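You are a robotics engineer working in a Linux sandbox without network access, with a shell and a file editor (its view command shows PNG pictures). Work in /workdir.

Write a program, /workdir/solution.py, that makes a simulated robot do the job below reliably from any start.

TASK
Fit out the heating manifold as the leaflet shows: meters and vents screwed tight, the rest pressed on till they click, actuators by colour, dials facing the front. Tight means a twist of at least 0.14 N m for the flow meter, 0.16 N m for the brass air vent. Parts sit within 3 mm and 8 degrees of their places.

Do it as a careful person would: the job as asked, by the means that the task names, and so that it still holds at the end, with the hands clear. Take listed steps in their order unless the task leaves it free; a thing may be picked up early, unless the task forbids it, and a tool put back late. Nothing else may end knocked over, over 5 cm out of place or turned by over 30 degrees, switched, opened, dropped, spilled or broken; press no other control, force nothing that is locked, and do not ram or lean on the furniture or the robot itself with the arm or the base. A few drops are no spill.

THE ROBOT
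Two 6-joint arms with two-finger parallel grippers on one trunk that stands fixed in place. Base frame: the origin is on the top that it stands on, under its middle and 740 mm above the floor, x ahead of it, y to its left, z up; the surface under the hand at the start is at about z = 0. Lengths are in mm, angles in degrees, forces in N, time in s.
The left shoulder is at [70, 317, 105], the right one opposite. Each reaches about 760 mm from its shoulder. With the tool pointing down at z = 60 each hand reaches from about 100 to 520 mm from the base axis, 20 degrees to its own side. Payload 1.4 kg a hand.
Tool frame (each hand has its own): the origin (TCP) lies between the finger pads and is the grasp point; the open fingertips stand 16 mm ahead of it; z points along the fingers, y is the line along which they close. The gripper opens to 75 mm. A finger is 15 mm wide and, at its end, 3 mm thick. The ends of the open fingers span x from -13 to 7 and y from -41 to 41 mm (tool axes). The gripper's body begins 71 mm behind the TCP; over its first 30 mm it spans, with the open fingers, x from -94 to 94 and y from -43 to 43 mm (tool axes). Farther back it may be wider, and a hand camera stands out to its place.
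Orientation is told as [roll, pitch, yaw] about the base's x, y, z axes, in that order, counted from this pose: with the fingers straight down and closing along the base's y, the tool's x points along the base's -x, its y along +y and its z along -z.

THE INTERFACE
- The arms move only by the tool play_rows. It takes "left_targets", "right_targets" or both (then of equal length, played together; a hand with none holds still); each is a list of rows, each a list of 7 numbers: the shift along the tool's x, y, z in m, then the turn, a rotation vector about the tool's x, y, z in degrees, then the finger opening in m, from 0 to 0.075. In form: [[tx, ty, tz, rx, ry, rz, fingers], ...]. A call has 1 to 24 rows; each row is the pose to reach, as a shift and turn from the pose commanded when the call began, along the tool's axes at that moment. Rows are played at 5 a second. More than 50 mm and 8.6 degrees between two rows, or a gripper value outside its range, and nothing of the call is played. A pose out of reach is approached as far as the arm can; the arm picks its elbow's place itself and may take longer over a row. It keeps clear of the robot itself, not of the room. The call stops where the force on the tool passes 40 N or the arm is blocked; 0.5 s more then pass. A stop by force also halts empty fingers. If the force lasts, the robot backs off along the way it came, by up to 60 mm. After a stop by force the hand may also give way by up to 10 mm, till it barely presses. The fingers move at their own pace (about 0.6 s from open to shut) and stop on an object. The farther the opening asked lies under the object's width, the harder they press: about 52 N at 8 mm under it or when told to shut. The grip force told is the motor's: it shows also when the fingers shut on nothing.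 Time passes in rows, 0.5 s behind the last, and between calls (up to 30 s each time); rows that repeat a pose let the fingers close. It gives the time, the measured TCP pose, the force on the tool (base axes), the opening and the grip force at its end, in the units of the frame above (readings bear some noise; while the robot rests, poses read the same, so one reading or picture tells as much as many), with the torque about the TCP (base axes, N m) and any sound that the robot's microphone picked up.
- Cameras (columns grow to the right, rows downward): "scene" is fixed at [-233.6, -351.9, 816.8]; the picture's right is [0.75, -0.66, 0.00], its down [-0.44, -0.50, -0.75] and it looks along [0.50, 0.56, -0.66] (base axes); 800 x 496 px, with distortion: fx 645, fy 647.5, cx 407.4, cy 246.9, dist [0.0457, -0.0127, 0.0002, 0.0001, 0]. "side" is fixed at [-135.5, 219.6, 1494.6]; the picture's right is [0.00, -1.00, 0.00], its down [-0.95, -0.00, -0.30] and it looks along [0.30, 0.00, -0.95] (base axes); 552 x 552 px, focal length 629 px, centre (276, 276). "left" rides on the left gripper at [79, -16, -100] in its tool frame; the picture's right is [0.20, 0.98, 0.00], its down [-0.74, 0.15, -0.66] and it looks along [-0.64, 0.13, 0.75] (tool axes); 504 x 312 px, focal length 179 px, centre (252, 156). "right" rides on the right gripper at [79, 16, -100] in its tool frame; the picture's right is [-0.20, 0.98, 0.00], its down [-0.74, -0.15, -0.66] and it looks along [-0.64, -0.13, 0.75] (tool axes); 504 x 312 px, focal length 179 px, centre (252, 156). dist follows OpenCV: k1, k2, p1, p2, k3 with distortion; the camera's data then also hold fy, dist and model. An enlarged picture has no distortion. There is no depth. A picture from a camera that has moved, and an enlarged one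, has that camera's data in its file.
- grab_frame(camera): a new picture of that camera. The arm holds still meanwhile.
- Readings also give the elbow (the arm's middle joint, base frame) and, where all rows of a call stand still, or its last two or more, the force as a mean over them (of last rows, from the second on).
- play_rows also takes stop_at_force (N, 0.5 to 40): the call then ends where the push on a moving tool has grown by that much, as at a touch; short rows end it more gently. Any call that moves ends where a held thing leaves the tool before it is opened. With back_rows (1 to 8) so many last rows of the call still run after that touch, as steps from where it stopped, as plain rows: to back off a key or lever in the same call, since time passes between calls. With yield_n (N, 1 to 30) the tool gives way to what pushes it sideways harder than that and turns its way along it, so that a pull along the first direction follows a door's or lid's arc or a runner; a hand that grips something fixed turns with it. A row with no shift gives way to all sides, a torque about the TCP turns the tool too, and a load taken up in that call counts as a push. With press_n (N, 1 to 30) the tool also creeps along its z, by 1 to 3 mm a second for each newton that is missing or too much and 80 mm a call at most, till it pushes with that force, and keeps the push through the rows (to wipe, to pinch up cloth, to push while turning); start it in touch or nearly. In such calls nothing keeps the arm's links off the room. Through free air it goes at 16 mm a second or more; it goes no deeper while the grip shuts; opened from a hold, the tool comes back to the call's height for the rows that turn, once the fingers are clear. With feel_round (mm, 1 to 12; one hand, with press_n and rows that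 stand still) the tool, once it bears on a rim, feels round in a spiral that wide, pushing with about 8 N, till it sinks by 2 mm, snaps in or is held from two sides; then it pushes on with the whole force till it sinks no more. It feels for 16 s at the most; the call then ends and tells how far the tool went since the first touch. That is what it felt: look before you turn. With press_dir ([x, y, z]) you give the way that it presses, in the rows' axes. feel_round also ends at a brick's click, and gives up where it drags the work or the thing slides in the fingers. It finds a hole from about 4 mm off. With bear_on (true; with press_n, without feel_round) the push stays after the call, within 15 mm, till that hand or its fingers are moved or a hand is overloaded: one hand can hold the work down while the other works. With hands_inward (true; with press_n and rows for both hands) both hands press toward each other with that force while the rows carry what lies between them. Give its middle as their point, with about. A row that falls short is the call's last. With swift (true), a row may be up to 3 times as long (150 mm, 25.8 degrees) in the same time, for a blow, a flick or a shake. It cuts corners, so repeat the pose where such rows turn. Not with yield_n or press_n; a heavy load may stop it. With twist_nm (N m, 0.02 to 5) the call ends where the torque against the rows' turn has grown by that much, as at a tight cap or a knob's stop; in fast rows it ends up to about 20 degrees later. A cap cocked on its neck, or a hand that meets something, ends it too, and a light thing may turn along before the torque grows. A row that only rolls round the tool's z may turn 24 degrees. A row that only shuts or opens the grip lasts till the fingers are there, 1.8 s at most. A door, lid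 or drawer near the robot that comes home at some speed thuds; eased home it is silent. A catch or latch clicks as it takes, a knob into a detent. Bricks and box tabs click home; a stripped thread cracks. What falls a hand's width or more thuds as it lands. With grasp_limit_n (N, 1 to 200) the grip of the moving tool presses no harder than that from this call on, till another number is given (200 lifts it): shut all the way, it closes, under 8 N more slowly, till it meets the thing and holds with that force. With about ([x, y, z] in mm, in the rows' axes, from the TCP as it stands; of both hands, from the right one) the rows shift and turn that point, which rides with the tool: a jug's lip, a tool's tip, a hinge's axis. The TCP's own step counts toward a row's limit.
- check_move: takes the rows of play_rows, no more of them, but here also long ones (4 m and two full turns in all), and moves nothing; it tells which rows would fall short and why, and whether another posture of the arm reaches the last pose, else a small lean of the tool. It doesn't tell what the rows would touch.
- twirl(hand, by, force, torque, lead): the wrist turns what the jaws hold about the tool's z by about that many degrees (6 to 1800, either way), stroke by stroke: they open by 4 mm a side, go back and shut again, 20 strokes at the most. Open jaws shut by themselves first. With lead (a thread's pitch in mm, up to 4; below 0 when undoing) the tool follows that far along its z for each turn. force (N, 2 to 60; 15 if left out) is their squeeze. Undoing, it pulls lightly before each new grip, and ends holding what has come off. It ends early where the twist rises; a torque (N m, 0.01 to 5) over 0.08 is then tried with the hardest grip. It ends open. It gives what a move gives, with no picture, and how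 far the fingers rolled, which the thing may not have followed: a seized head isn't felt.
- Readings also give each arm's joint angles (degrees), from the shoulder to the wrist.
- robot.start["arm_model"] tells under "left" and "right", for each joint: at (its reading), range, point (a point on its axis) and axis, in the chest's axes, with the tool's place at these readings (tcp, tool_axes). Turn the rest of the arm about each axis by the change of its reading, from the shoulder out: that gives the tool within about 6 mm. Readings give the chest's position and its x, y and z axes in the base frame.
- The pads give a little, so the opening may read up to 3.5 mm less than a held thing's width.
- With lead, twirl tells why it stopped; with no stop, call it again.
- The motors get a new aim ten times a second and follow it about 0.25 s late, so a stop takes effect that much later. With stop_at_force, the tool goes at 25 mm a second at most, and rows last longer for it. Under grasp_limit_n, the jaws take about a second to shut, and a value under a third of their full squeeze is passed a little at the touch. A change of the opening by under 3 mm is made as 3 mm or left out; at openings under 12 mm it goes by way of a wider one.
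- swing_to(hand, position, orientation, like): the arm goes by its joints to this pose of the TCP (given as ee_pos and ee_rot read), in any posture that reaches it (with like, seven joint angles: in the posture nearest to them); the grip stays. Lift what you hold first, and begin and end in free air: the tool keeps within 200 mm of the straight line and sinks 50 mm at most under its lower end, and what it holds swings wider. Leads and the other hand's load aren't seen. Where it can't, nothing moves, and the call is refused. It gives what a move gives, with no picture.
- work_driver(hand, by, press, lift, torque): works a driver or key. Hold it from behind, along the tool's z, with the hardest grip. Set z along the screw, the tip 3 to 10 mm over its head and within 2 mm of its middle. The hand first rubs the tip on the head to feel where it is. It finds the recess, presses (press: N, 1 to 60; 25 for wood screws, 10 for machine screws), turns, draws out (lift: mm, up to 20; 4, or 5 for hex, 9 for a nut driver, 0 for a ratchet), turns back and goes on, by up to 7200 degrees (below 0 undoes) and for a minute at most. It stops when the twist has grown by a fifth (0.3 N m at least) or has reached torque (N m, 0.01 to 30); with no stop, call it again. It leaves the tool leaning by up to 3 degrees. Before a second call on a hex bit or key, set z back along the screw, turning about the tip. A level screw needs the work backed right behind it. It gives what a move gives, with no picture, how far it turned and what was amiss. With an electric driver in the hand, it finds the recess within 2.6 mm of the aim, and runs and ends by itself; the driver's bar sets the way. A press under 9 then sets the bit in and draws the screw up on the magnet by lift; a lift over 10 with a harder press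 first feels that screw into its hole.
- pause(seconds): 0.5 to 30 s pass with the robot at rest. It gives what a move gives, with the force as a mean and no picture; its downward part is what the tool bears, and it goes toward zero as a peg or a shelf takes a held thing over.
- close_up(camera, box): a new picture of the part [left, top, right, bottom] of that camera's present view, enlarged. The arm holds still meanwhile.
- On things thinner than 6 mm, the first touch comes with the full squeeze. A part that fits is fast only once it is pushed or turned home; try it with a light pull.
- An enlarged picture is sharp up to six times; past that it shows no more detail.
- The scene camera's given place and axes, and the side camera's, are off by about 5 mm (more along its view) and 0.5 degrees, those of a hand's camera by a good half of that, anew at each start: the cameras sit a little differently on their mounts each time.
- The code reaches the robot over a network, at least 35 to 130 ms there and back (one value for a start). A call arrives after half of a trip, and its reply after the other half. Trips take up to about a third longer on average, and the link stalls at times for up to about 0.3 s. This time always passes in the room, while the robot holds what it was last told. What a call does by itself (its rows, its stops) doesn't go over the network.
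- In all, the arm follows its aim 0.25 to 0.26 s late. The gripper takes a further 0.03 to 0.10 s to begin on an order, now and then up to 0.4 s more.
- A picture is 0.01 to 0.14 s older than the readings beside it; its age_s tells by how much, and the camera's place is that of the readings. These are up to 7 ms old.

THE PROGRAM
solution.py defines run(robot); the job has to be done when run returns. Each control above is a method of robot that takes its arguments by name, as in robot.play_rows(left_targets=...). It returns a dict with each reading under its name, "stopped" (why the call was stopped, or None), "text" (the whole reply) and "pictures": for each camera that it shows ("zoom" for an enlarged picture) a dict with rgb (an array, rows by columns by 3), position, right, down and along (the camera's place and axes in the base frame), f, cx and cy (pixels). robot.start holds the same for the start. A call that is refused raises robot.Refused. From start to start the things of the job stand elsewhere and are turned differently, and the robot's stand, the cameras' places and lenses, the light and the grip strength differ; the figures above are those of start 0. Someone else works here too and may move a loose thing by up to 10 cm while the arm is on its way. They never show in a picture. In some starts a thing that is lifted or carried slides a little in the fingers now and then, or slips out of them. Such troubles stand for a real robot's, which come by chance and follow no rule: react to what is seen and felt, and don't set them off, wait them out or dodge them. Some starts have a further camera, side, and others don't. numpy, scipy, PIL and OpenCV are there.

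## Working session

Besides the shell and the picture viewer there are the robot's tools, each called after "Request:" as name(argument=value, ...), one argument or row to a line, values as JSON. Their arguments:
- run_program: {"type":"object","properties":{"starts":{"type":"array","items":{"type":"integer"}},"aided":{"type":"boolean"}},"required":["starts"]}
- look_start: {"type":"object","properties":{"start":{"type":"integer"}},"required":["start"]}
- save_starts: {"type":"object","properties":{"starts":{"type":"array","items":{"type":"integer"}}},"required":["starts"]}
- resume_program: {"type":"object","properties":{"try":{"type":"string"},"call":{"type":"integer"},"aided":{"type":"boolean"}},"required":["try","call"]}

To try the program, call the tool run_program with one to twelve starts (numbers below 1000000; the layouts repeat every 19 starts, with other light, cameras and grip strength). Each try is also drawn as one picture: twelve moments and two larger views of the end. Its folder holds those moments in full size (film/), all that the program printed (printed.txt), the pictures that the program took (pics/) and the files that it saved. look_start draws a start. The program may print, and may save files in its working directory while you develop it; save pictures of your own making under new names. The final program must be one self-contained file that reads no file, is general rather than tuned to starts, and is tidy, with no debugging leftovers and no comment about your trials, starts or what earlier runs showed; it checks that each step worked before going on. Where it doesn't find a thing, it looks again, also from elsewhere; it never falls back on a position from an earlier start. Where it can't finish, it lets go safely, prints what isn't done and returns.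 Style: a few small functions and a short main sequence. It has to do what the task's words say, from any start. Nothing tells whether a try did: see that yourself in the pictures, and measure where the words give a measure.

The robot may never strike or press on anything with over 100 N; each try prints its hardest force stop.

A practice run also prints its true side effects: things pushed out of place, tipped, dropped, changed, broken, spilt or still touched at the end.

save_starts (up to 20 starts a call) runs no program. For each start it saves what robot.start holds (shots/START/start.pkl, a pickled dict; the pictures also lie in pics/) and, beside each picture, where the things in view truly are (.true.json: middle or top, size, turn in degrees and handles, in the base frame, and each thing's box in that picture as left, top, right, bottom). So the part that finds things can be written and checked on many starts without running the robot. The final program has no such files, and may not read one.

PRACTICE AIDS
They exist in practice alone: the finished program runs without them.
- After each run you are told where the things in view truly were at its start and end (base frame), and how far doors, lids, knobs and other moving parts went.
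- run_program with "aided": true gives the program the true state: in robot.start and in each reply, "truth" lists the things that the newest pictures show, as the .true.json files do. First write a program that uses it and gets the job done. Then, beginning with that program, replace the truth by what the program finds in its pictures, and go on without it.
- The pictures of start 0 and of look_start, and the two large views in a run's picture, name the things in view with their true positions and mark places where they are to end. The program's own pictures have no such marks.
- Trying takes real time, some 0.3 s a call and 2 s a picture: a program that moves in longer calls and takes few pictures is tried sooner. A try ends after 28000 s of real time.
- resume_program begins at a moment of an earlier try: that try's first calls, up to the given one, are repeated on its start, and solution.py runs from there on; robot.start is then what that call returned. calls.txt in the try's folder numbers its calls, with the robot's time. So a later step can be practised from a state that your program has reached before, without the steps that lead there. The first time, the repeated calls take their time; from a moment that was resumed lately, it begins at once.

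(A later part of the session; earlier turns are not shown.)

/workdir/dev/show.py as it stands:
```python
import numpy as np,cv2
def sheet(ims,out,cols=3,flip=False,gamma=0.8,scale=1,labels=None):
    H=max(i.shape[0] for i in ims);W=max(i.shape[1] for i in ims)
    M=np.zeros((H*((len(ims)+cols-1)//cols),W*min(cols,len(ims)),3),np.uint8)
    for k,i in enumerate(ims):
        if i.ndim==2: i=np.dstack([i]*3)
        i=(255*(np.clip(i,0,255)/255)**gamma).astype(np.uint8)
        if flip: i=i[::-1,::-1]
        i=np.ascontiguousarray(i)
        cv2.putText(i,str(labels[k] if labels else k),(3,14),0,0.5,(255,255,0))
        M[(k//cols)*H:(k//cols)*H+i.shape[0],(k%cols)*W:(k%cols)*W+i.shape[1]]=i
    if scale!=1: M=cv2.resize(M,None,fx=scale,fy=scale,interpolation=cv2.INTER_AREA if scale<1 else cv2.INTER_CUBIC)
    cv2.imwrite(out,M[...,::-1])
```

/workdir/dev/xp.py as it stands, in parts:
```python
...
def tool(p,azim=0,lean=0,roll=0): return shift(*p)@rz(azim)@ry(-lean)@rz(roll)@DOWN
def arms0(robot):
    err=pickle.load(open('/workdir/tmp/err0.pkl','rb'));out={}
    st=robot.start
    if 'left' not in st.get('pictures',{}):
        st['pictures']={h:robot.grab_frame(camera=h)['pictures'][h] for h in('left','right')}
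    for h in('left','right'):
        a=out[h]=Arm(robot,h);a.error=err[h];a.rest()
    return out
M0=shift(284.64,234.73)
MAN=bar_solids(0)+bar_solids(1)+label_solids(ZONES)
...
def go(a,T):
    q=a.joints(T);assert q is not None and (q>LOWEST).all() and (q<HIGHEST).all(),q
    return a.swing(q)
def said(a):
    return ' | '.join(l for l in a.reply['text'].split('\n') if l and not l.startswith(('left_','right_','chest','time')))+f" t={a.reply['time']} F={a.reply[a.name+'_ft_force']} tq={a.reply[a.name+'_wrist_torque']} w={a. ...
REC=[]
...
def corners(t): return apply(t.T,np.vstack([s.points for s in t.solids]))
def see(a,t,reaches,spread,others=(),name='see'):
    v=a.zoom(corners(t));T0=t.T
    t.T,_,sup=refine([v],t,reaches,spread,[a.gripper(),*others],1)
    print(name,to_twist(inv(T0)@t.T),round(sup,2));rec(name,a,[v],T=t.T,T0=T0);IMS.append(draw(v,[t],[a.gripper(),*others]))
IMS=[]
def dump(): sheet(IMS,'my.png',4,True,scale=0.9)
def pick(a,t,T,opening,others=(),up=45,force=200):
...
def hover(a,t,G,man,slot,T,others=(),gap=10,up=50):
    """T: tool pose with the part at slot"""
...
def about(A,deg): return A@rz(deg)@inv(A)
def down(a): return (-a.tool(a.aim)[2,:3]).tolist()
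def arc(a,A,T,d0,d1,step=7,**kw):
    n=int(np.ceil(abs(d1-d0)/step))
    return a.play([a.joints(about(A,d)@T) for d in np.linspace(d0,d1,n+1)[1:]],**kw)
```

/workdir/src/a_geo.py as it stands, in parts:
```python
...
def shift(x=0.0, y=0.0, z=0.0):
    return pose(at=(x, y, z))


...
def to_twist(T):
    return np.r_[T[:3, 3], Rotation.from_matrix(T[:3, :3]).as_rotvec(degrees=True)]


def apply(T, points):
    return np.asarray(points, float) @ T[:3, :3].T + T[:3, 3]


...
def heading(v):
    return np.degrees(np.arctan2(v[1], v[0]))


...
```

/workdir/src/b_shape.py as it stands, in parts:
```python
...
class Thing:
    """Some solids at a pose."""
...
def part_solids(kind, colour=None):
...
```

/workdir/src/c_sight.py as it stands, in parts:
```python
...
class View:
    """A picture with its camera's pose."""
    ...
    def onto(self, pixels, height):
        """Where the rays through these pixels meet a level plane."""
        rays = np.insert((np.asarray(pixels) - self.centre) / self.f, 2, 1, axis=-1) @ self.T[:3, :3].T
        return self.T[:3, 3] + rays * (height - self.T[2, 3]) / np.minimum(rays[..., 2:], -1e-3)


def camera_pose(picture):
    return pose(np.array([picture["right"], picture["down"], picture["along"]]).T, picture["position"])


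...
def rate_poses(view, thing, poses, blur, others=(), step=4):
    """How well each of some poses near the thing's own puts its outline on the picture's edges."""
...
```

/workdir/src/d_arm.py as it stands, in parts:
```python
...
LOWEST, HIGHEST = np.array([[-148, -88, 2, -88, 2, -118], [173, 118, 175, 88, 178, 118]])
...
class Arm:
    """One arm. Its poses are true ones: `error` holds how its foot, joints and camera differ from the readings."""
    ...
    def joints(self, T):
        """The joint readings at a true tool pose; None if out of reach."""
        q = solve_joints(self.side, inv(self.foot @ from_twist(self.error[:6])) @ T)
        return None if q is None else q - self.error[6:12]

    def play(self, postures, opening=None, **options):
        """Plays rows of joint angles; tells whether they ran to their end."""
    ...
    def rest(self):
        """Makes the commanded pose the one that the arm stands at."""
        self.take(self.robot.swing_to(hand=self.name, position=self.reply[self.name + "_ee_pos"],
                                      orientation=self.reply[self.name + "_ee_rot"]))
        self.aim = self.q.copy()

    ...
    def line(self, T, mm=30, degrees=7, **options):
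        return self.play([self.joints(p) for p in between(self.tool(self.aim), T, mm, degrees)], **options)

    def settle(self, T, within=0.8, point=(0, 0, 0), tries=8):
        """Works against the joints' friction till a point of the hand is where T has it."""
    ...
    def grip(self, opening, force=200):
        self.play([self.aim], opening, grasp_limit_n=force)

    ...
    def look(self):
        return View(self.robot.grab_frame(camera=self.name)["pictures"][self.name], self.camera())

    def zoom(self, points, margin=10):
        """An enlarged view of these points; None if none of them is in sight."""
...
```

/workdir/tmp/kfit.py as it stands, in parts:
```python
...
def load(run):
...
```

```bash
cd /workdir; head -n 5 runs/011_start0/printed.txt
```

```text
before [-0.1 -0.8  0.4  0.1  0.1 -0.5] 0.78
grip left joints allow a turn about the tool's z of: [120.0, -120.0] t=14.2 F=[-0.1, 0.3, 0.7] tq=[0.0, -0.03, -0.01] w=17.6 g=51.8 [  20.2   -0.1   54.7  -68.  -146.4   11.8]
held [ 0.4 -0.   0.1 -0.3 -0.5 -0. ] 0.89
man [ 0.5  1.4  0.5  0.1 -0.1  0.2] 0.91 [0.6 1.2 0.3]
hover [ 0.5 -0.3  0.2 -0.4 -0.8  0.1] 0.81
```

View /workdir/runs/011_start0/my.png

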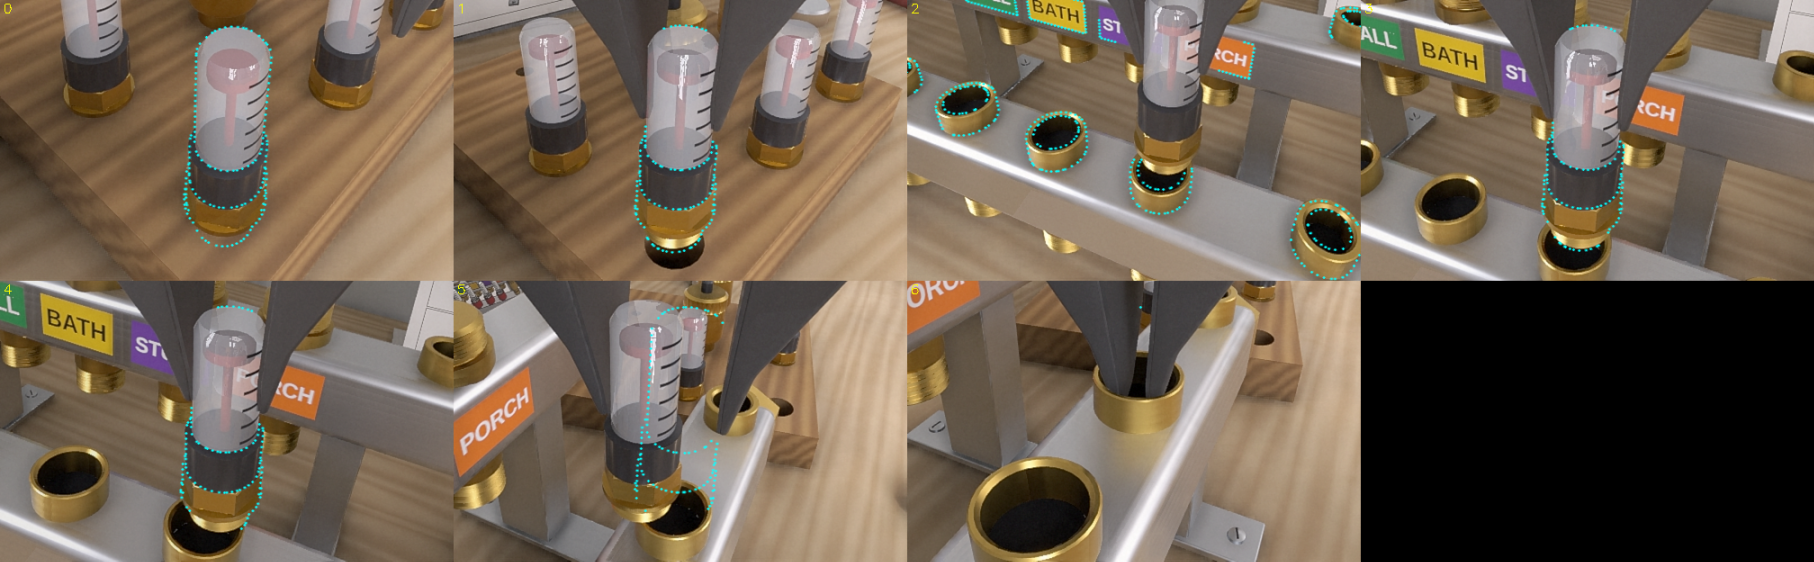

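```bash
cd /workdir; sed -i "s/if l and not l.startswith(('left_','right_','chest','time'))/if l and not l.startswith(('left_','right_','chest','time')) and 'joints allow' not in l/" dev/xp.py
cat > solution.py <<'E'
import sys;sys.path.insert(0,'/workdir/dev')
from xp import *
def run(robot):
    A=arms0(robot);a=A['left'];man=Thing(MAN,M0)
    go(a,tool([200,540,260],55,30));go(a,tool([270,200,260],-20,30));go(a,tool([274,-5,200],-50,30))
    m=Thing(part_solids('meter'),shift(274,-5,18))
    G=pick(a,m,tool([274,-5,78],-50,20),45,up=30)
    go(a,tool([280,50,210],-40,30));go(a,tool([285,150,210],-20,30))
    slot=shift(0,-75,93.5)
    T=tool(apply(M0@slot,(0,0,60)),10,20)
    try:
        spin=inv(man.T@slot)@T@G;spin=rz(heading(spin[:3,0]))
        T,G=hover(a,m,G,man,slot,T,up=30)
        S=man.T@slot
        rel=lambda:to_twist(inv(S@spin)@a.tool()@G)
        for k in range(7):
            a.line(shift(z=-2)@a.tool(a.aim));print(said(a),rel())
        m.T=a.tool()@G;see(a,m,[2,1,0.7],[1,1,1,2,2,2],[man],'in');print(to_twist(inv(S)@m.T))
        for k in range(9):
            z=rel()[2];Tz=shift(z=z)@T
            arc(a,S,Tz,0,-90,press_n=4,press_dir=down(a),twist_nm=0.25);print(said(a),rel())
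            if np.hypot(*rel()[:2])>4: break
            z=rel()[2];Tz=shift(z=z)@T
            a.grip(32);a.rest()
            m.T=S@shift(z=z);see(a,m,[3,2,1,0.7],[1,1,3,2,2,2],[man],'end');print(to_twist(inv(S)@m.T))
            Tz=shift(z=m.T[2,3]-S[2,3])@T
            arc(a,S,Tz,rel()[5],0);a.settle(Tz,1.5);a.grip(0,15)
            if a.width<15: break
        a.grip(40)
    finally: dump()
E
```

```text
(no output)
```

Request:
run_program(
  starts=[0],
)

```text
start 0: the program ran to its end; ended at 42 s after 40 calls; force stops 0; side effects: none; picture: runs/012_start0/film.png
truly, at the start (base frame, mm): flow meter middle [274.0, -5.0, 53.0], turned -79.0 degrees; flow meter middle [287.0, -70.0, 53.0], turned -79.0 degrees; flow meter middle [299.0, -134.0, 53.0], turned -79.0 degrees; flow meter middle [336.0, 7.0, 53.0], turned -79.0 degrees; red locking collar middle [272.0, 581.0, 11.0], turned 39.0 degrees; red locking collar middle [69.0, 483.0, 11.0], turned -146.0 degrees; red locking collar middle [278.0, 741.0, 11.0], turned 90.0 degrees; red locking collar middle [521.0, 413.0, 11.0], turned 2.0 degrees; brass air vent middle [349.0, -57.0, 52.0], turned -79.0 degrees; brass air vent middle [362.0, -122.0, 52.0], turned -79.0 degrees; green actuator middle [354.0, 503.0, 26.0], turned -101.0 degrees; yellow actuator middle [382.0, 718.0, 21.0], turned 117.0 degrees; purple actuator middle [436.0, 539.0, 26.0], turned -75.0 degrees; orange actuator middle [365.0, 592.0, 26.0], turned -108.0 degrees; red valve handle middle [143.0, 505.0, 9.0], turned -176.0 degrees; blue valve handle middle [621.0, 540.0, 9.0], turned 140.0 degrees
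truly, at the end (base frame, mm): flow meter middle [285.0, 160.0, 127.0], turned 162.0 degrees; flow meter middle [287.0, -70.0, 53.0], turned -79.0 degrees; flow meter middle [299.0, -134.0, 53.0], turned -79.0 degrees; flow meter middle [336.0, 8.0, 53.0], turned -79.0 degrees; red locking collar middle [272.0, 581.0, 11.0], turned 39.0 degrees; red locking collar middle [69.0, 483.0, 11.0], turned -146.0 degrees; red locking collar middle [278.0, 741.0, 11.0], turned 90.0 degrees; red locking collar middle [521.0, 413.0, 11.0], turned 2.0 degrees; brass air vent middle [349.0, -57.0, 52.0], turned -79.0 degrees; brass air vent middle [362.0, -122.0, 52.0], turned -79.0 degrees; green actuator middle [354.0, 503.0, 26.0], turned -101.0 degrees; yellow actuator middle [382.0, 718.0, 21.0], turned 117.0 degrees; purple actuator middle [436.0, 539.0, 26.0], turned -75.0 degrees; orange actuator middle [365.0, 592.0, 26.0], turned -108.0 degrees; red valve handle middle [143.0, 505.0, 9.0], turned -176.0 degrees; blue valve handle middle [621.0, 540.0, 9.0], turned 140.0 degrees
before [-0.6 -1.2  0.5  0.1  0.   0.1] 0.79
grip  t=14.0 F=[0.1, -0.2, 1.6] tq=[0.01, -0.01, 0.02] w=17.6 g=51.8 [  20.9   -0.3   57.3  -68.4 -146.3   12.1]
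held [ 0.9  0.1  0.  -0.3 -0.4  0.1] 0.87
man [ 0.6  1.1  1.   0.1 -0.2  0.2] 0.9 [0.6 0.9 0.8]
hover [ 0.4 -0.3  0.1 -0.4 -0.6  0. ] 0.85
settled [-0.1 -0.1  4.4 -0.2  0.1 -0.1] 22.7
 t=23.4 F=[0.7, -0.6, -0.2] tq=[0.01, 0.02, -0.01] w=17.6 g=51.9 [-0.2 -0.2  4.3 -0.2  0.1 -0. ]
 t=24.2 F=[0.8, -1.7, 0.5] tq=[0.01, 0.01, 0.02] w=17.6 g=51.7 [ 0.1  0.6  3.2  0.  -0.  -0. ]
 t=25.0 F=[1.8, -1.7, 0.0] tq=[0.02, 0.04, 0.01] w=17.6 g=52.1 [-0.1  2.   1.5  0.1  0.  -0. ]
 t=25.7 F=[0.8, -0.7, 1.1] tq=[0.0, -0.01, 0.0] w=17.6 g=52.0 [-0.9  1.3 -0.2 -0.   0.2 -0. ]
 t=26.5 F=[0.9, -4.4, 2.2] tq=[0.45, 0.01, 0.01] w=17.6 g=52.0 [-1.3  1.  -1.2  0.   0.3 -0.2]
 t=27.3 F=[1.1, -2.1, 4.1] tq=[0.46, 0.19, -0.02] w=17.7 g=51.6 [-1.4  0.9 -1.2 -0.1  0.3 -0.2]
 t=28.0 F=[1.8, -3.7, 4.8] tq=[0.61, 0.25, 0.01] w=17.7 g=52.0 [-1.3  0.4 -1.2 -0.6  0.3 -0.2]
in [ 0.1  0.4 -0.4  0.9  0.5  0. ] 0.9
[-1.3 -0.6 -1.7 -0.2  0.9 60.1]
 t=31.3 F=[0.8, 1.1, 7.6] tq=[-0.18, 0.29, 0.09] w=17.6 g=52.5 [ -1.2  -1.3  -1.5  -1.3  -1.  -88.9]
end [-0.9 -0.4 -0.7  1.8  0.6 -0.2] 0.83
[-0.9 -0.4 -2.2  1.8  0.6 -0.2]
 t=41.1 F=[-1.9, 0.2, 4.7] tq=[0.0, 0.09, 0.06] w=18.1 g=14.0 [ -2.4  -3.6  -3.8  -2.3  -1.5 -89.4]
```

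```bash
cd /workdir; d=$(ls -d runs/* | tail -n 1); cat $d/printed.txt | head -n 14; cp $d/my.png tmp/a.png
```

```text
before [-0.6 -1.2  0.5  0.1  0.   0.1] 0.79
grip  t=14.0 F=[0.1, -0.2, 1.6] tq=[0.01, -0.01, 0.02] w=17.6 g=51.8 [  20.9   -0.3   57.3  -68.4 -146.3   12.1]
held [ 0.9  0.1  0.  -0.3 -0.4  0.1] 0.87
man [ 0.6  1.1  1.   0.1 -0.2  0.2] 0.9 [0.6 0.9 0.8]
hover [ 0.4 -0.3  0.1 -0.4 -0.6  0. ] 0.85
settled [-0.1 -0.1  4.4 -0.2  0.1 -0.1] 22.7
 t=23.4 F=[0.7, -0.6, -0.2] tq=[0.01, 0.02, -0.01] w=17.6 g=51.9 [-0.2 -0.2  4.3 -0.2  0.1 -0. ]
 t=24.2 F=[0.8, -1.7, 0.5] tq=[0.01, 0.01, 0.02] w=17.6 g=51.7 [ 0.1  0.6  3.2  0.  -0.  -0. ]
 t=25.0 F=[1.8, -1.7, 0.0] tq=[0.02, 0.04, 0.01] w=17.6 g=52.1 [-0.1  2.   1.5  0.1  0.  -0. ]
 t=25.7 F=[0.8, -0.7, 1.1] tq=[0.0, -0.01, 0.0] w=17.6 g=52.0 [-0.9  1.3 -0.2 -0.   0.2 -0. ]
 t=26.5 F=[0.9, -4.4, 2.2] tq=[0.45, 0.01, 0.01] w=17.6 g=52.0 [-1.3  1.  -1.2  0.   0.3 -0.2]
 t=27.3 F=[1.1, -2.1, 4.1] tq=[0.46, 0.19, -0.02] w=17.7 g=51.6 [-1.4  0.9 -1.2 -0.1  0.3 -0.2]
 t=28.0 F=[1.8, -3.7, 4.8] tq=[0.61, 0.25, 0.01] w=17.7 g=52.0 [-1.3  0.4 -1.2 -0.6  0.3 -0.2]
in [ 0.1  0.4 -0.4  0.9  0.5  0. ] 0.9
```

View /workdir/tmp/a.png

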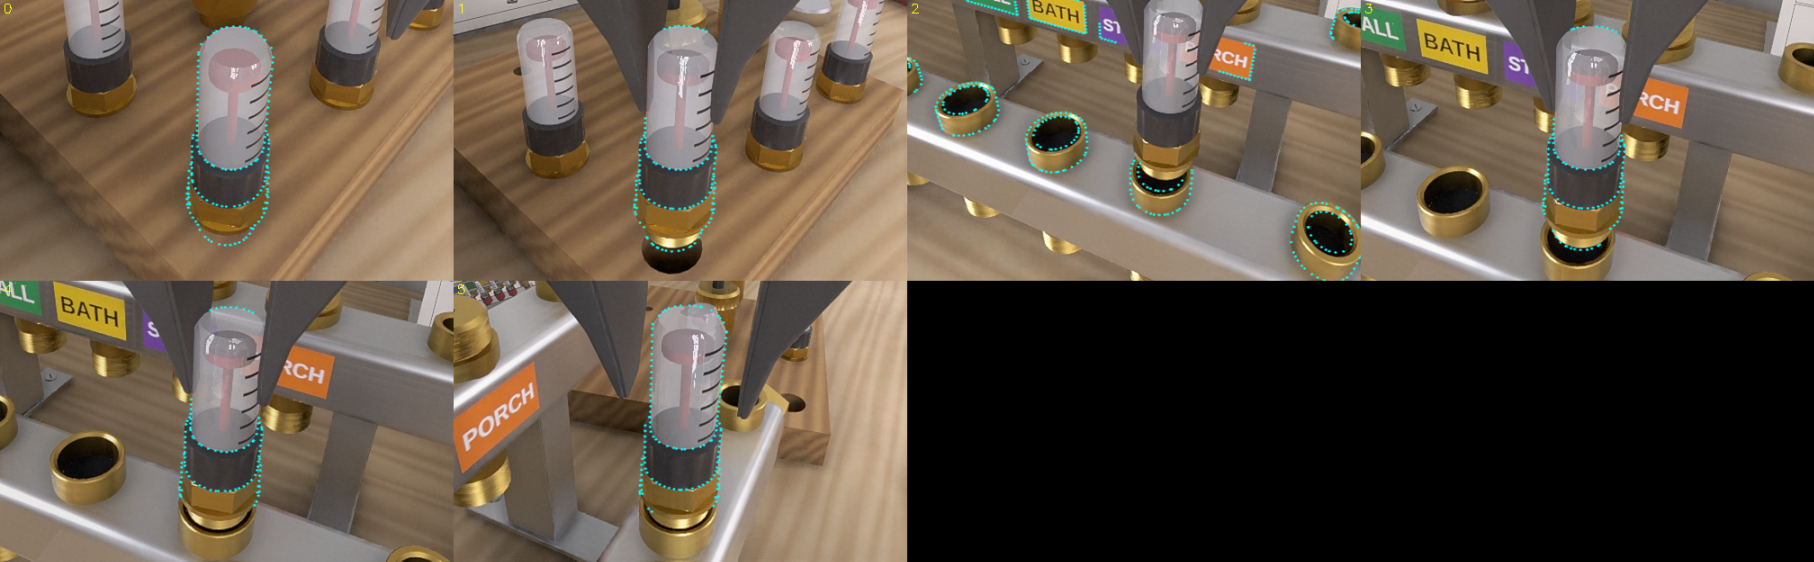

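```bash
cd /workdir; cat >> dev/xp.py <<'E'
def truth(a,name,near):
    r=a.robot.grab_frame(camera=a.name);L=[t for t in r.get('truth',[]) if name in t['name']]
    if not L: return None
    t=min(L,key=lambda t:norm(np.array(t['centre'])-near));return t['centre'],t['yaw'],t['tilt']
E
cat > solution.py <<'E'
import sys;sys.path.insert(0,'/workdir/dev')
from xp import *
def run(robot):
    A=arms0(robot);a=A['left'];man=Thing(MAN,M0)
    go(a,tool([200,540,260],55,30));go(a,tool([270,200,260],-20,30));go(a,tool([274,-5,200],-50,30))
    m=Thing(part_solids('meter'),shift(274,-5,18))
    G=pick(a,m,tool([274,-5,78],-50,20),45,up=30)
    go(a,tool([280,50,210],-40,30));go(a,tool([285,150,210],-20,30))
    slot=shift(0,-75,93.5)
    T=tool(apply(M0@slot,(0,0,60)),10,20)
    try:
        spin=inv(man.T@slot)@T@G;spin=rz(heading(spin[:3,0]))
        T,G=hover(a,m,G,man,slot,T,up=30)
        S=man.T@slot
        rel=lambda:to_twist(inv(S@spin)@a.tool()@G)
        a.line(shift(z=-14)@a.tool(a.aim),2);print(said(a),rel())
        stops=0
        for k in range(30):
            Tz=shift(z=-1.5-0.25*k)@T
            arc(a,S,Tz,0,-90,twist_nm=0.2,**(dict(press_n=4,press_dir=down(a)) if k==0 else {}));s=said(a);r=rel();stops+=bool(a.reply['stopped'])
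            a.grip(32);a.rest()
            print(k,s,r,truth(a,'meter',S[:3,3]))
            if stops>2: break
            arc(a,S,Tz,rel()[5],0);a.settle(Tz,1.5);a.grip(0,20)
            if a.width<15: break
        a.grip(40)
        m.T=S@shift(z=-8);see(a,m,[3,2,1,0.7],[1,1,3,2,2,2],[man],'end');print(to_twist(inv(S)@m.T))
    finally: dump()
E
```

```text
(no output)
```

Request:
run_program(
  starts=[0],
  aided=true,
)

```text
start 0: the program ran to its end; ended at 207 s after 152 calls; force stops 0; side effects: none; picture: runs/013_start0/film.png
truly, at the start (base frame, mm): flow meter middle [274.0, -5.0, 53.0], turned -79.0 degrees; flow meter middle [287.0, -70.0, 53.0], turned -79.0 degrees; flow meter middle [299.0, -134.0, 53.0], turned -79.0 degrees; flow meter middle [336.0, 7.0, 53.0], turned -79.0 degrees; red locking collar middle [272.0, 581.0, 11.0], turned 39.0 degrees; red locking collar middle [69.0, 483.0, 11.0], turned -146.0 degrees; red locking collar middle [278.0, 741.0, 11.0], turned 90.0 degrees; red locking collar middle [521.0, 413.0, 11.0], turned 2.0 degrees; brass air vent middle [349.0, -57.0, 52.0], turned -79.0 degrees; brass air vent middle [362.0, -122.0, 52.0], turned -79.0 degrees; green actuator middle [354.0, 503.0, 26.0], turned -101.0 degrees; yellow actuator middle [382.0, 718.0, 21.0], turned 117.0 degrees; purple actuator middle [436.0, 539.0, 26.0], turned -75.0 degrees; orange actuator middle [365.0, 592.0, 26.0], turned -108.0 degrees; red valve handle middle [143.0, 505.0, 9.0], turned -176.0 degrees; blue valve handle middle [621.0, 540.0, 9.0], turned 140.0 degrees
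truly, at the end (base frame, mm): flow meter middle [285.0, 160.0, 121.0], turned -12.0 degrees; flow meter middle [287.0, -70.0, 53.0], turned -79.0 degrees; flow meter middle [299.0, -134.0, 53.0], turned -79.0 degrees; flow meter middle [336.0, 8.0, 53.0], turned -79.0 degrees; red locking collar middle [272.0, 581.0, 11.0], turned 39.0 degrees; red locking collar middle [69.0, 483.0, 11.0], turned -146.0 degrees; red locking collar middle [278.0, 741.0, 11.0], turned 90.0 degrees; red locking collar middle [521.0, 413.0, 11.0], turned 2.0 degrees; brass air vent middle [349.0, -57.0, 52.0], turned -79.0 degrees; brass air vent middle [362.0, -122.0, 52.0], turned -79.0 degrees; green actuator middle [354.0, 503.0, 26.0], turned -101.0 degrees; yellow actuator middle [382.0, 718.0, 21.0], turned 117.0 degrees; purple actuator middle [436.0, 539.0, 26.0], turned -75.0 degrees; orange actuator middle [365.0, 592.0, 26.0], turned -108.0 degrees; red valve handle middle [143.0, 505.0, 9.0], turned -176.0 degrees; blue valve handle middle [621.0, 540.0, 9.0], turned 140.0 degrees
=[-1.1, -0.5, 0.3] tq=[0.03, -0.03, 0.05] w=17.8 g=19.1 [ -1.5  -1.4  -3.9  -0.4  -0.4 -89.6] ([285.0, 160.0, 126.0], -108.0, 0)
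5  t=80.7 F=[-2.5, -0.5, 0.4] tq=[0.01, -0.02, 0.09] w=17.8 g=19.5 [ -1.6  -1.8  -4.3  -0.6  -0.2 -89.8] ([285.0, 160.0, 125.0], 162.0, 0)
6  t=91.6 F=[-1.7, -0.9, -0.5] tq=[-0.02, -0.01, 0.08] w=17.8 g=19.6 [ -1.9  -1.9  -3.5  -0.7  -0.3 -89.6] ([285.0, 160.0, 125.0], 72.0, 0)
7  t=102.5 F=[-2.2, -0.5, 0.4] tq=[-0.04, -0.04, 0.06] w=17.8 g=19.3 [ -0.9  -0.8  -3.1  -0.3  -0.3 -89.5] ([285.0, 160.0, 125.0], -18.0, 0)
8  t=112.3 F=[-1.2, -1.2, 0.1] tq=[0.01, 0.05, 0.01] w=18.0 g=18.6 [ -1.5  -1.5  -3.6  -0.5  -0.5 -89.5] ([285.0, 160.0, 124.0], -108.0, 0)
9  t=122.0 F=[-2.6, 1.2, -0.3] tq=[0.13, -0.11, 0.04] w=17.8 g=18.9 [ -1.7  -1.4  -4.8  -0.6  -0.2 -89.7] ([285.0, 160.0, 124.0], 162.0, 0)
10  t=132.9 F=[-0.1, -0.8, 0.6] tq=[0.07, 0.09, 0.06] w=17.8 g=19.5 [ -2.   -2.   -4.3  -0.8  -0.4 -89.5] ([285.0, 160.0, 123.0], 72.0, 0)
11  t=142.6 F=[-1.6, 0.1, 0.2] tq=[0.0, -0.06, 0.08] w=17.8 g=19.7 [ -1.6  -2.1  -5.6  -0.7  -0.4 -89.6] ([285.0, 160.0, 123.0], -17.0, 0)
12  t=153.1 F=[-0.1, -0.5, 0.2] tq=[-0.05, 0.11, 0.04] w=17.8 g=19.9 [ -1.4  -1.6  -5.2  -0.5  -0.5 -89.2] ([285.0, 160.0, 122.0], -107.0, 0)
13  t=163.7 F=[-0.5, -0.7, 0.3] tq=[0.04, -0.08, 0.06] w=17.8 g=19.7 [ -1.5  -1.6  -5.2  -0.4  -0.3 -89.7] ([285.0, 160.0, 122.0], 162.0, 0)
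14  t=173.5 F=[-2.4, 1.1, -0.2] tq=[-0.09, -0.06, 0.11] w=17.8 g=18.8 [ -2.   -1.5  -6.1  -0.4  -0.3 -89.5] ([285.0, 160.0, 121.0], 72.0, 0)
15  t=184.8 F=[-3.2, -1.2, -1.0] tq=[0.03, -0.08, 0.16] w=18.0 g=18.8 [ -1.5  -1.   -5.   -0.6  -0.  -88.7] ([285.0, 160.0, 121.0], -7.0, 0)
16 stopped in row 3 (left hand): the torque grew by the amount asked; the commanded pose is now the measured one t=192.7 F=[-1.7, -0.2, -0.7] tq=[0.03, -0.03, -0.13] w=18.0 g=19.8 [ -0.6  -1.   -5.8   0.3   0.2 -12.9] ([285.0, 160.0, 121.0], -11.0, 0)
17 stopped in row 3 (left hand): the torque grew by the amount asked; the commanded pose is now the measured one t=198.2 F=[-0.2, 0.7, 0.7] tq=[-0.01, -0.03, -0.16] w=18.0 g=19.5 [ -0.6  -1.   -6.9   0.4   0.2 -13.7] ([285.0, 160.0, 121.0], -12.0, 0)
18 stopped in row 3 (left hand): the torque grew by the amount asked; the commanded pose is now the measured one t=204.4 F=[-0.6, -0.3, -0.4] tq=[0.03, -0.04, -0.15] w=18.0 g=19.7 [ -0.2  -1.3  -4.9  -0.2  -0.3 -13.7] ([285.0, 160.0, 121.0], -12.0, 0)
end [-1.3 -0.9 -0.6  0.1  1.1  0. ] 0.87
[-1.3 -0.9 -8.6  0.1  1.1  0. ]
```

```bash
cd /workdir; d=$(ls -d runs/* | tail -n 1); cat $d/printed.txt | cut -c1-260 | tail -n +6 | head -n 16; cp $d/my.png tmp/a.png
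```

```text
settled [0.7 0.2 3.4 0.1 0.  0. ] 26.5
 t=28.6 F=[-0.2, -2.1, 7.8] tq=[0.3, 0.21, 0.01] w=17.7 g=52.4 [-1.6 -0.2 -0.9 -0.8  0.4 -0.4]
0  t=31.8 F=[-2.2, 0.3, 4.0] tq=[0.0, 0.05, 0.04] w=17.6 g=52.0 [ -0.4  -1.3  -0.8  -1.4  -1.  -88.7] ([285.0, 160.0, 128.0], -108.0, 0)
1  t=42.4 F=[-1.6, -1.3, -0.3] tq=[0.01, -0.1, 0.02] w=17.8 g=19.0 [ -1.1  -1.3  -2.   -0.3  -0.4 -89.7] ([285.0, 160.0, 127.0], 161.0, 0)
2  t=52.1 F=[-3.2, -0.2, 0.9] tq=[-0.06, -0.24, 0.01] w=18.0 g=19.2 [ -1.4  -1.   -3.2  -0.3  -0.2 -89.8] ([285.0, 160.0, 127.0], 71.0, 0)
3  t=61.6 F=[-2.9, 0.6, 0.1] tq=[-0.03, -0.25, 0.05] w=17.8 g=18.7 [ -1.3  -1.2  -3.9  -0.2  -0.2 -89.5] ([285.0, 160.0, 126.0], -18.0, 0)
4  t=71.2 F=[-1.1, -0.5, 0.3] tq=[0.03, -0.03, 0.05] w=17.8 g=19.1 [ -1.5  -1.4  -3.9  -0.4  -0.4 -89.6] ([285.0, 160.0, 126.0], -108.0, 0)
5  t=80.7 F=[-2.5, -0.5, 0.4] tq=[0.01, -0.02, 0.09] w=17.8 g=19.5 [ -1.6  -1.8  -4.3  -0.6  -0.2 -89.8] ([285.0, 160.0, 125.0], 162.0, 0)
6  t=91.6 F=[-1.7, -0.9, -0.5] tq=[-0.02, -0.01, 0.08] w=17.8 g=19.6 [ -1.9  -1.9  -3.5  -0.7  -0.3 -89.6] ([285.0, 160.0, 125.0], 72.0, 0)
7  t=102.5 F=[-2.2, -0.5, 0.4] tq=[-0.04, -0.04, 0.06] w=17.8 g=19.3 [ -0.9  -0.8  -3.1  -0.3  -0.3 -89.5] ([285.0, 160.0, 125.0], -18.0, 0)
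8  t=112.3 F=[-1.2, -1.2, 0.1] tq=[0.01, 0.05, 0.01] w=18.0 g=18.6 [ -1.5  -1.5  -3.6  -0.5  -0.5 -89.5] ([285.0, 160.0, 124.0], -108.0, 0)
9  t=122.0 F=[-2.6, 1.2, -0.3] tq=[0.13, -0.11, 0.04] w=17.8 g=18.9 [ -1.7  -1.4  -4.8  -0.6  -0.2 -89.7] ([285.0, 160.0, 124.0], 162.0, 0)
10  t=132.9 F=[-0.1, -0.8, 0.6] tq=[0.07, 0.09, 0.06] w=17.8 g=19.5 [ -2.   -2.   -4.3  -0.8  -0.4 -89.5] ([285.0, 160.0, 123.0], 72.0, 0)
11  t=142.6 F=[-1.6, 0.1, 0.2] tq=[0.0, -0.06, 0.08] w=17.8 g=19.7 [ -1.6  -2.1  -5.6  -0.7  -0.4 -89.6] ([285.0, 160.0, 123.0], -17.0, 0)
12  t=153.1 F=[-0.1, -0.5, 0.2] tq=[-0.05, 0.11, 0.04] w=17.8 g=19.9 [ -1.4  -1.6  -5.2  -0.5  -0.5 -89.2] ([285.0, 160.0, 122.0], -107.0, 0)
13  t=163.7 F=[-0.5, -0.7, 0.3] tq=[0.04, -0.08, 0.06] w=17.8 g=19.7 [ -1.5  -1.6  -5.2  -0.4  -0.3 -89.7] ([285.0, 160.0, 122.0], 162.0, 0)
```

```bash
cd /workdir; tail -n 34 runs/013_start0/calls.txt | cut -c1-150 | head -n 16
cat > solution.py <<'E'
import sys;sys.path.insert(0,'/workdir/dev')
from xp import *
def run(robot):
    A=arms0(robot);a=A['left']
    S=M0@shift(0.6,-74.1,94.3)
    T=tool(apply(S,(0,0,53)),10,20)
    a.opening=32
    a.line(T);a.settle(T,1);a.grip(0,200);print(said(a))
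    for k in range(16):
        d=5 if k<12 else 10
        d0=min(k,12)*5+max(k-12,0)*10
        a.play([a.joints(about(S,-d0-d)@T)]*3);print(d0+d,to_twist(inv(T)@a.tool())[5].round(1),said(a),truth(a,'meter',S[:3,3])[1])
    a.grip(32)
E
```

```text
119 168.7 s play_rows
120 170.3 s play_rows
121 173.5 s play_rows
122 174.5 s play_rows
123 175.2 s swing_to
124 175.3 s grab_frame
125 178.5 s play_rows
126 179.2 s play_rows
127 180.8 s play_rows
128 184.8 s play_rows
129 185.8 s play_rows
130 186.5 s swing_to
131 186.6 s grab_frame
132 189.8 s play_rows
133 191.3 s play_rows
134 192.7 s play_rows
```

Request:
resume_program(
  try="013_start0",
  call=125,
  aided=true,
)

```text
start 0: the program crashed; ended at 198 s after 32 calls; force stops 0; side effects: mani meter0 is still touched; picture: runs/014_start0/film.png
truly, at the start (base frame, mm): flow meter middle [274.0, -5.0, 53.0], turned -79.0 degrees; flow meter middle [287.0, -70.0, 53.0], turned -79.0 degrees; flow meter middle [299.0, -134.0, 53.0], turned -79.0 degrees; flow meter middle [336.0, 7.0, 53.0], turned -79.0 degrees; red locking collar middle [272.0, 581.0, 11.0], turned 39.0 degrees; red locking collar middle [69.0, 483.0, 11.0], turned -146.0 degrees; red locking collar middle [278.0, 741.0, 11.0], turned 90.0 degrees; red locking collar middle [521.0, 413.0, 11.0], turned 2.0 degrees; brass air vent middle [349.0, -57.0, 52.0], turned -79.0 degrees; brass air vent middle [362.0, -122.0, 52.0], turned -79.0 degrees; green actuator middle [354.0, 503.0, 26.0], turned -101.0 degrees; yellow actuator middle [382.0, 718.0, 21.0], turned 117.0 degrees; purple actuator middle [436.0, 539.0, 26.0], turned -75.0 degrees; orange actuator middle [365.0, 592.0, 26.0], turned -108.0 degrees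; red valve handle middle [143.0, 505.0, 9.0], turned -176.0 degrees; blue valve handle middle [621.0, 540.0, 9.0], turned 140.0 degrees
truly, at the end (base frame, mm): flow meter middle [285.0, 160.0, 121.0], turned 12.0 degrees; flow meter middle [287.0, -70.0, 53.0], turned -79.0 degrees; flow meter middle [299.0, -134.0, 53.0], turned -79.0 degrees; flow meter middle [336.0, 8.0, 53.0], turned -79.0 degrees; red locking collar middle [272.0, 581.0, 11.0], turned 39.0 degrees; red locking collar middle [69.0, 483.0, 11.0], turned -146.0 degrees; red locking collar middle [278.0, 741.0, 11.0], turned 90.0 degrees; red locking collar middle [521.0, 413.0, 11.0], turned 2.0 degrees; brass air vent middle [349.0, -57.0, 52.0], turned -79.0 degrees; brass air vent middle [362.0, -122.0, 52.0], turned -79.0 degrees; green actuator middle [354.0, 503.0, 26.0], turned -101.0 degrees; yellow actuator middle [382.0, 718.0, 21.0], turned 117.0 degrees; purple actuator middle [436.0, 539.0, 26.0], turned -75.0 degrees; orange actuator middle [365.0, 592.0, 26.0], turned -108.0 degrees; red valve handle middle [143.0, 505.0, 9.0], turned -176.0 degrees; blue valve handle middle [621.0, 540.0, 9.0], turned 140.0 degrees
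 t=182.7 F=[1.0, -0.4, -0.4] tq=[-0.03, 0.04, 0.01] w=17.6 g=51.8
5 4.1  t=183.8 F=[1.3, -0.2, 0.6] tq=[-0.16, -0.13, 0.05] w=17.6 g=52.2 68.0
10 8.8  t=185.1 F=[0.3, -2.2, 1.0] tq=[-0.01, -0.12, 0.05] w=17.6 g=51.6 63.0
15 13.4  t=186.3 F=[0.8, -1.2, 1.3] tq=[-0.13, -0.06, 0.09] w=17.6 g=51.5 58.0
20 18.3  t=187.5 F=[-0.3, -0.6, 0.2] tq=[-0.1, -0.14, 0.07] w=17.6 g=52.3 53.0
25 23.0  t=188.8 F=[-0.2, -1.2, 0.6] tq=[-0.01, -0.1, 0.0] w=17.6 g=52.1 48.0
30 27.6  t=190.0 F=[0.5, -0.8, 0.4] tq=[0.01, 0.02, 0.04] w=17.6 g=52.2 43.0
35 32.5  t=191.2 F=[0.1, -1.4, 0.3] tq=[0.0, -0.1, 0.04] w=17.6 g=51.8 37.0
40 37.3  t=192.5 F=[0.2, -2.0, 1.1] tq=[0.13, -0.02, 0.05] w=17.6 g=51.9 32.0
45 41.9  t=193.7 F=[0.2, -1.7, -0.6] tq=[0.07, -0.03, 0.06] w=17.6 g=52.3 27.0
50 46.7  t=194.9 F=[0.6, -2.0, 0.8] tq=[0.19, 0.01, 0.06] w=17.6 g=51.4 22.0
55 51.3  t=196.2 F=[0.9, -1.1, 0.8] tq=[0.06, 0.08, 0.04] w=17.6 g=51.6 17.0
60 56.0  t=197.4 F=[-0.1, -1.3, 0.2] tq=[0.14, -0.03, 0.04] w=17.6 g=51.6 12.0
Traceback (most recent call last):
  File "solution.py", line 12, in run
    a.play([a.joints(about(S,-d0-d)@T)]*3);print(d0+d,to_twist(inv(T)@a.tool())[5].round(1),said(a),truth(a,'meter',S[:3,3])[1])
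    ~~~~~~^^^^^^^^^^^^^^^^^^^^^^^^^^^^^^^^
  File "/workdir/src/d_arm.py", line 81, in play
    self.take(self.robot.play_rows(**{self.name + "_targets": rows}, **options))
              ~~~~~~~~~~~~~~~~~~~~^^^^^^^^^^^^^^^^^^^^^^^^^^^^^^^^^^^^^^^^^^^^^
Refused: row 1 steps farther than a row can; nothing moved
```

```bash
cd /workdir; cat > solution.py <<'E'
import sys;sys.path.insert(0,'/workdir/dev')
from xp import *
def run(robot):
    A=arms0(robot);a=A['left']
    S=M0@shift(0.6,-74.1,94.3)
    T=tool(apply(S,(0,0,53)),40,20)
    a.opening=32
    a.line(T);a.settle(T,1);a.grip(0,200);print(said(a))
    arc(a,S,T,0,-60)
    for d in range(65,140,5):
        a.play([a.joints(about(S,-d)@T)]*3);print(d,to_twist(inv(T)@a.tool())[5].round(1),said(a),truth(a,'meter',S[:3,3])[1])
    a.grip(32)
E
```

```text
(no output)
```

Request:
resume_program(
  try="013_start0",
  call=125,
  aided=true,
)

```text
start 0: the program ran to its end; ended at 206 s after 40 calls; force stops 0; side effects: none; picture: runs/015_start0/film.png
truly, at the start (base frame, mm): flow meter middle [274.0, -5.0, 53.0], turned -79.0 degrees; flow meter middle [287.0, -70.0, 53.0], turned -79.0 degrees; flow meter middle [299.0, -134.0, 53.0], turned -79.0 degrees; flow meter middle [336.0, 7.0, 53.0], turned -79.0 degrees; red locking collar middle [272.0, 581.0, 11.0], turned 39.0 degrees; red locking collar middle [69.0, 483.0, 11.0], turned -146.0 degrees; red locking collar middle [278.0, 741.0, 11.0], turned 90.0 degrees; red locking collar middle [521.0, 413.0, 11.0], turned 2.0 degrees; brass air vent middle [349.0, -57.0, 52.0], turned -79.0 degrees; brass air vent middle [362.0, -122.0, 52.0], turned -79.0 degrees; green actuator middle [354.0, 503.0, 26.0], turned -101.0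 degrees; yellow actuator middle [382.0, 718.0, 21.0], turned 117.0 degrees; purple actuator middle [436.0, 539.0, 26.0], turned -75.0 degrees; orange actuator middle [365.0, 592.0, 26.0], turned -108.0 degrees; red valve handle middle [143.0, 505.0, 9.0], turned -176.0 degrees; blue valve handle middle [621.0, 540.0, 9.0], turned 140.0 degrees
truly, at the end (base frame, mm): flow meter middle [285.0, 160.0, 121.0], turned -18.0 degrees; flow meter middle [287.0, -70.0, 53.0], turned -79.0 degrees; flow meter middle [299.0, -134.0, 53.0], turned -79.0 degrees; flow meter middle [336.0, 8.0, 53.0], turned -79.0 degrees; red locking collar middle [272.0, 581.0, 11.0], turned 39.0 degrees; red locking collar middle [69.0, 483.0, 11.0], turned -146.0 degrees; red locking collar middle [278.0, 741.0, 11.0], turned 90.0 degrees; red locking collar middle [521.0, 413.0, 11.0], turned 2.0 degrees; brass air vent middle [349.0, -57.0, 52.0], turned -79.0 degrees; brass air vent middle [362.0, -122.0, 52.0], turned -79.0 degrees; green actuator middle [354.0, 503.0, 26.0], turned -101.0 degrees; yellow actuator middle [382.0, 718.0, 21.0], turned 117.0 degrees; purple actuator middle [436.0, 539.0, 26.0], turned -75.0 degrees; orange actuator middle [365.0, 592.0, 26.0], turned -108.0 degrees; red valve handle middle [143.0, 505.0, 9.0], turned -176.0 degrees; blue valve handle middle [621.0, 540.0, 9.0], turned 140.0 degrees
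 t=184.2 F=[0.2, 0.5, 0.1] tq=[-0.05, -0.11, 0.03] w=17.6 g=52.2
65 60.6  t=187.8 F=[0.4, -1.2, 0.9] tq=[0.0, -0.24, 0.06] w=17.6 g=52.3 8.0
70 65.4  t=189.0 F=[0.4, -2.9, 1.2] tq=[0.22, -0.01, 0.07] w=17.6 g=51.8 3.0
75 69.7  t=190.2 F=[0.8, -1.7, 0.2] tq=[0.03, -0.03, 0.08] w=17.6 g=52.3 -2.0
80 74.3  t=191.5 F=[-0.5, -1.5, -0.3] tq=[0.01, -0.03, 0.1] w=17.6 g=51.7 -6.0
85 78.8  t=192.7 F=[-0.1, -2.3, -0.2] tq=[0.3, -0.03, 0.23] w=17.6 g=52.6 -11.0
90 83.3  t=193.9 F=[0.5, -2.4, -0.1] tq=[0.2, 0.04, 0.23] w=17.6 g=52.3 -16.0
95 87.0  t=195.2 F=[-1.5, -1.5, -0.3] tq=[0.17, -0.11, 0.33] w=17.6 g=52.0 -18.0
100 91.3  t=196.4 F=[-2.0, -2.2, 0.1] tq=[0.22, -0.04, 0.43] w=17.6 g=52.0 -18.0
105 96.2  t=197.6 F=[-1.7, -1.5, 0.0] tq=[0.15, -0.13, 0.34] w=17.6 g=52.0 -18.0
110 101.5  t=198.9 F=[-2.6, -0.5, -0.4] tq=[0.16, -0.17, 0.27] w=17.6 g=51.6 -18.0
115 106.2  t=200.1 F=[-1.8, -0.9, 0.1] tq=[0.04, -0.21, 0.3] w=17.6 g=51.6 -18.0
120 109.9  t=201.3 F=[-2.7, -1.6, 0.0] tq=[0.1, -0.26, 0.52] w=17.6 g=51.5 -18.0
125 115.1  t=202.6 F=[-1.2, -0.9, 0.1] tq=[0.1, -0.08, 0.43] w=17.6 g=51.9 -18.0
130 120.4  t=203.8 F=[-1.8, -1.6, -0.4] tq=[0.03, -0.27, 0.24] w=17.7 g=52.2 -18.0
135 125.4  t=205.0 F=[-1.9, -1.1, 0.2] tq=[-0.03, -0.06, 0.19] w=17.6 g=52.1 -18.0
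```

```bash
cd /workdir; cat > tmp/l.py <<'E'
import sys,pickle; sys.path[:0]=['dev','tmp','src']
from xp import *
class R: start=pickle.load(open('shots/0/start.pkl','rb'))
p=R.start['pictures']['scene'];v=View(p,camera_pose(p));print(v.onto([[435,415],[450,446]],10))
a=Arm(R,'left');a.error=pickle.load(open('tmp/err0.pkl','rb'))['left']
def ok(T):
    q=a.joints(T);return q is not None and (q>LOWEST+3).all() and (q<HIGHEST-3).all()
for name,p in (('front dial',(0,136.8,160)),('rear dial',(89.7,136.8,200)),('front handle',(0,196.7,110)),('rear handle',(89.7,196.7,150)),('rear vent',(89.7,-141,180)),('table',(-100,-150,20))):
    print(name)
    for lean in (-30,-20,-10,0,20,40,55,70,85):
        print('%4d'%lean,''.join('#' if ok(tool(apply(M0,p),az,lean)) else '.' for az in range(-180,181,10)))
E
timeout 100 python tmp/l.py
```

```text
[[157.3  31.5  10. ]
 [138.3 -19.5  10. ]]
front dial
 -30 ......####.....................###...
 -20 .......##......................###...
 -10 .......##.......................#....
   0 .....................................
  20 .............##############..........
  40 .............##############..........
  55 .............##############..........
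  70 ..............############...........
  85 ...............##########............
rear dial
 -30 .......#.......................##....
 -20 ................................#....
 -10 .....................................
   0 .....................................
  20 ...............#########.............
  40 .............#############...........
  55 .............#############...........
  70 .............#############...........
  85 .............#############...........
front handle
 -30 ........#####................######..
 -20 ........######..............#######..
 -10 .........########.........########...
   0 .........#########################...
  20 ...........#####################.....
  40 .............#################.......
  55 .............################........
  70 ..............##############.........
  85 ................###.....##...........
rear handle
 -30 ........###....................###...
 -20 ........##.....................###...
 -10 ........##.....................##....
   0 .....................................
  20 .............###############.........
  40 .............###############.........
  55 .............###############.........
  70 .............###############.........
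  85 ..............#############..........
rear vent
 -30 ...#......................##.........
 -20 ...#.......................#.........
 -10 .....................................
   0 .....................................
  20 ...........#########.................
  40 .........#############...............
  55 ........##############...............
  70 ........##############...............
  85 .........#############...............
table
 -30 ##########.....############........##
 -20 ##########################..........#
 -10 ##########################..........#
   0 .########################............
  20 ..######################.............
  40 ....##################...............
  55 .....################................
  70 ......####......####.................
  85 .................#...................
```

```bash
cd /workdir; cat > tmp/l.py <<'E'
import sys,pickle; sys.path[:0]=['dev','tmp','src']
from xp import *
class R: start=pickle.load(open('shots/0/start.pkl','rb'))
a=Arm(R,'right');a.error=pickle.load(open('tmp/err0.pkl','rb'))['right']
def ok(T):
    q=a.joints(T);return q is not None and (q>LOWEST+3).all() and (q<HIGHEST-3).all()
for name,p in (('front dial',(0,136.8,175)),('rear dial',(89.7,136.8,200)),('table',(-127,-203,20))):
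    print(name)
    for lean in (-20,55,70,85):
        print('%4d'%lean,''.join('#' if ok(tool(apply(M0,p),az,lean)) else '.' for az in range(-180,181,10)))
E
timeout 100 python tmp/l.py
cat > solution.py <<'E'
import sys;sys.path.insert(0,'/workdir/dev')
from xp import *
def run(robot):
    A=arms0(robot);a=A['right'];man=Thing(MAN,M0)
    try:
        go(a,tool([350,-280,230],0,30));go(a,tool([230,-100,200],50,30));go(a,tool([157,31,100],70,0))
        d=Thing(part_solids('dial'))
        lie=lambda x,y,yaw:shift(x,y,7.3)@rz(yaw)@ry(90)@rz(180)@shift(z=-51)
        d.T=lie(157,31,70);v=a.look()
        P=np.array([lie(157+x,31+y,70+w) for x in range(-20,21,2) for y in range(-20,21,2) for w in range(-20,21,4)])
        d.T=P[rate_poses(v,d,P,2).argmax()]
        see(a,d,[4,3,2,1,0.7],[3,4,4,5,.3,.3],name='dial');print(d.T)
        c=apply(d.T,(0,0,51));az=heading(d.T[:3,2])
        T=tool([c[0],c[1],0],az,-15)@shift(z=0);T=shift(z=20)@shift(*(-rz(az)[:3,0]*-3))@T
        go(a,shift(z=40)@T);a.line(shift(z=12)@T,opening=62);a.settle(shift(z=12)@T,1.5);a.line(T,6);a.settle(T,1)
        IMS.append(a.zoom(corners(d)).rgb)
        a.grip(0);G=inv(a.tool())@d.T;print(said(a))
        a.line(shift(z=60)@T,15);d.T=a.tool()@G;see(a,d,[3,2,1,0.7],[2,2,2,3,3,3],name='held');G=inv(a.tool())@d.T
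        go(a,tool([200,80,240],70,75));d.T=a.tool()@G;see(a,d,[3,2,1,0.7],[2,2,2,3,3,3],name='held');G=inv(a.tool())@d.T
        b=A['left'];go(b,tool([200,540,260],55,30));go(b,tool([240,330,260],0,30));go(b,tool([215,190,250],-95,60))
        IMS.append(b.look().rgb);IMS.append(b.zoom(corners(d)).rgb)
        pickle.dump(G,open('/workdir/tmp/G.pkl','wb'))
    finally: dump()
E
```

```text
front dial
 -20 .....................................
  55 .....................................
  70 .........................#...........
  85 ......................########.......
rear dial
 -20 .....................................
  55 .....................................
  70 .....................................
  85 ........................##...........
table
 -20 ###..........###########....#########
  55 .................##################..
  70 ..................###############....
  85 ...................###........##.....
```

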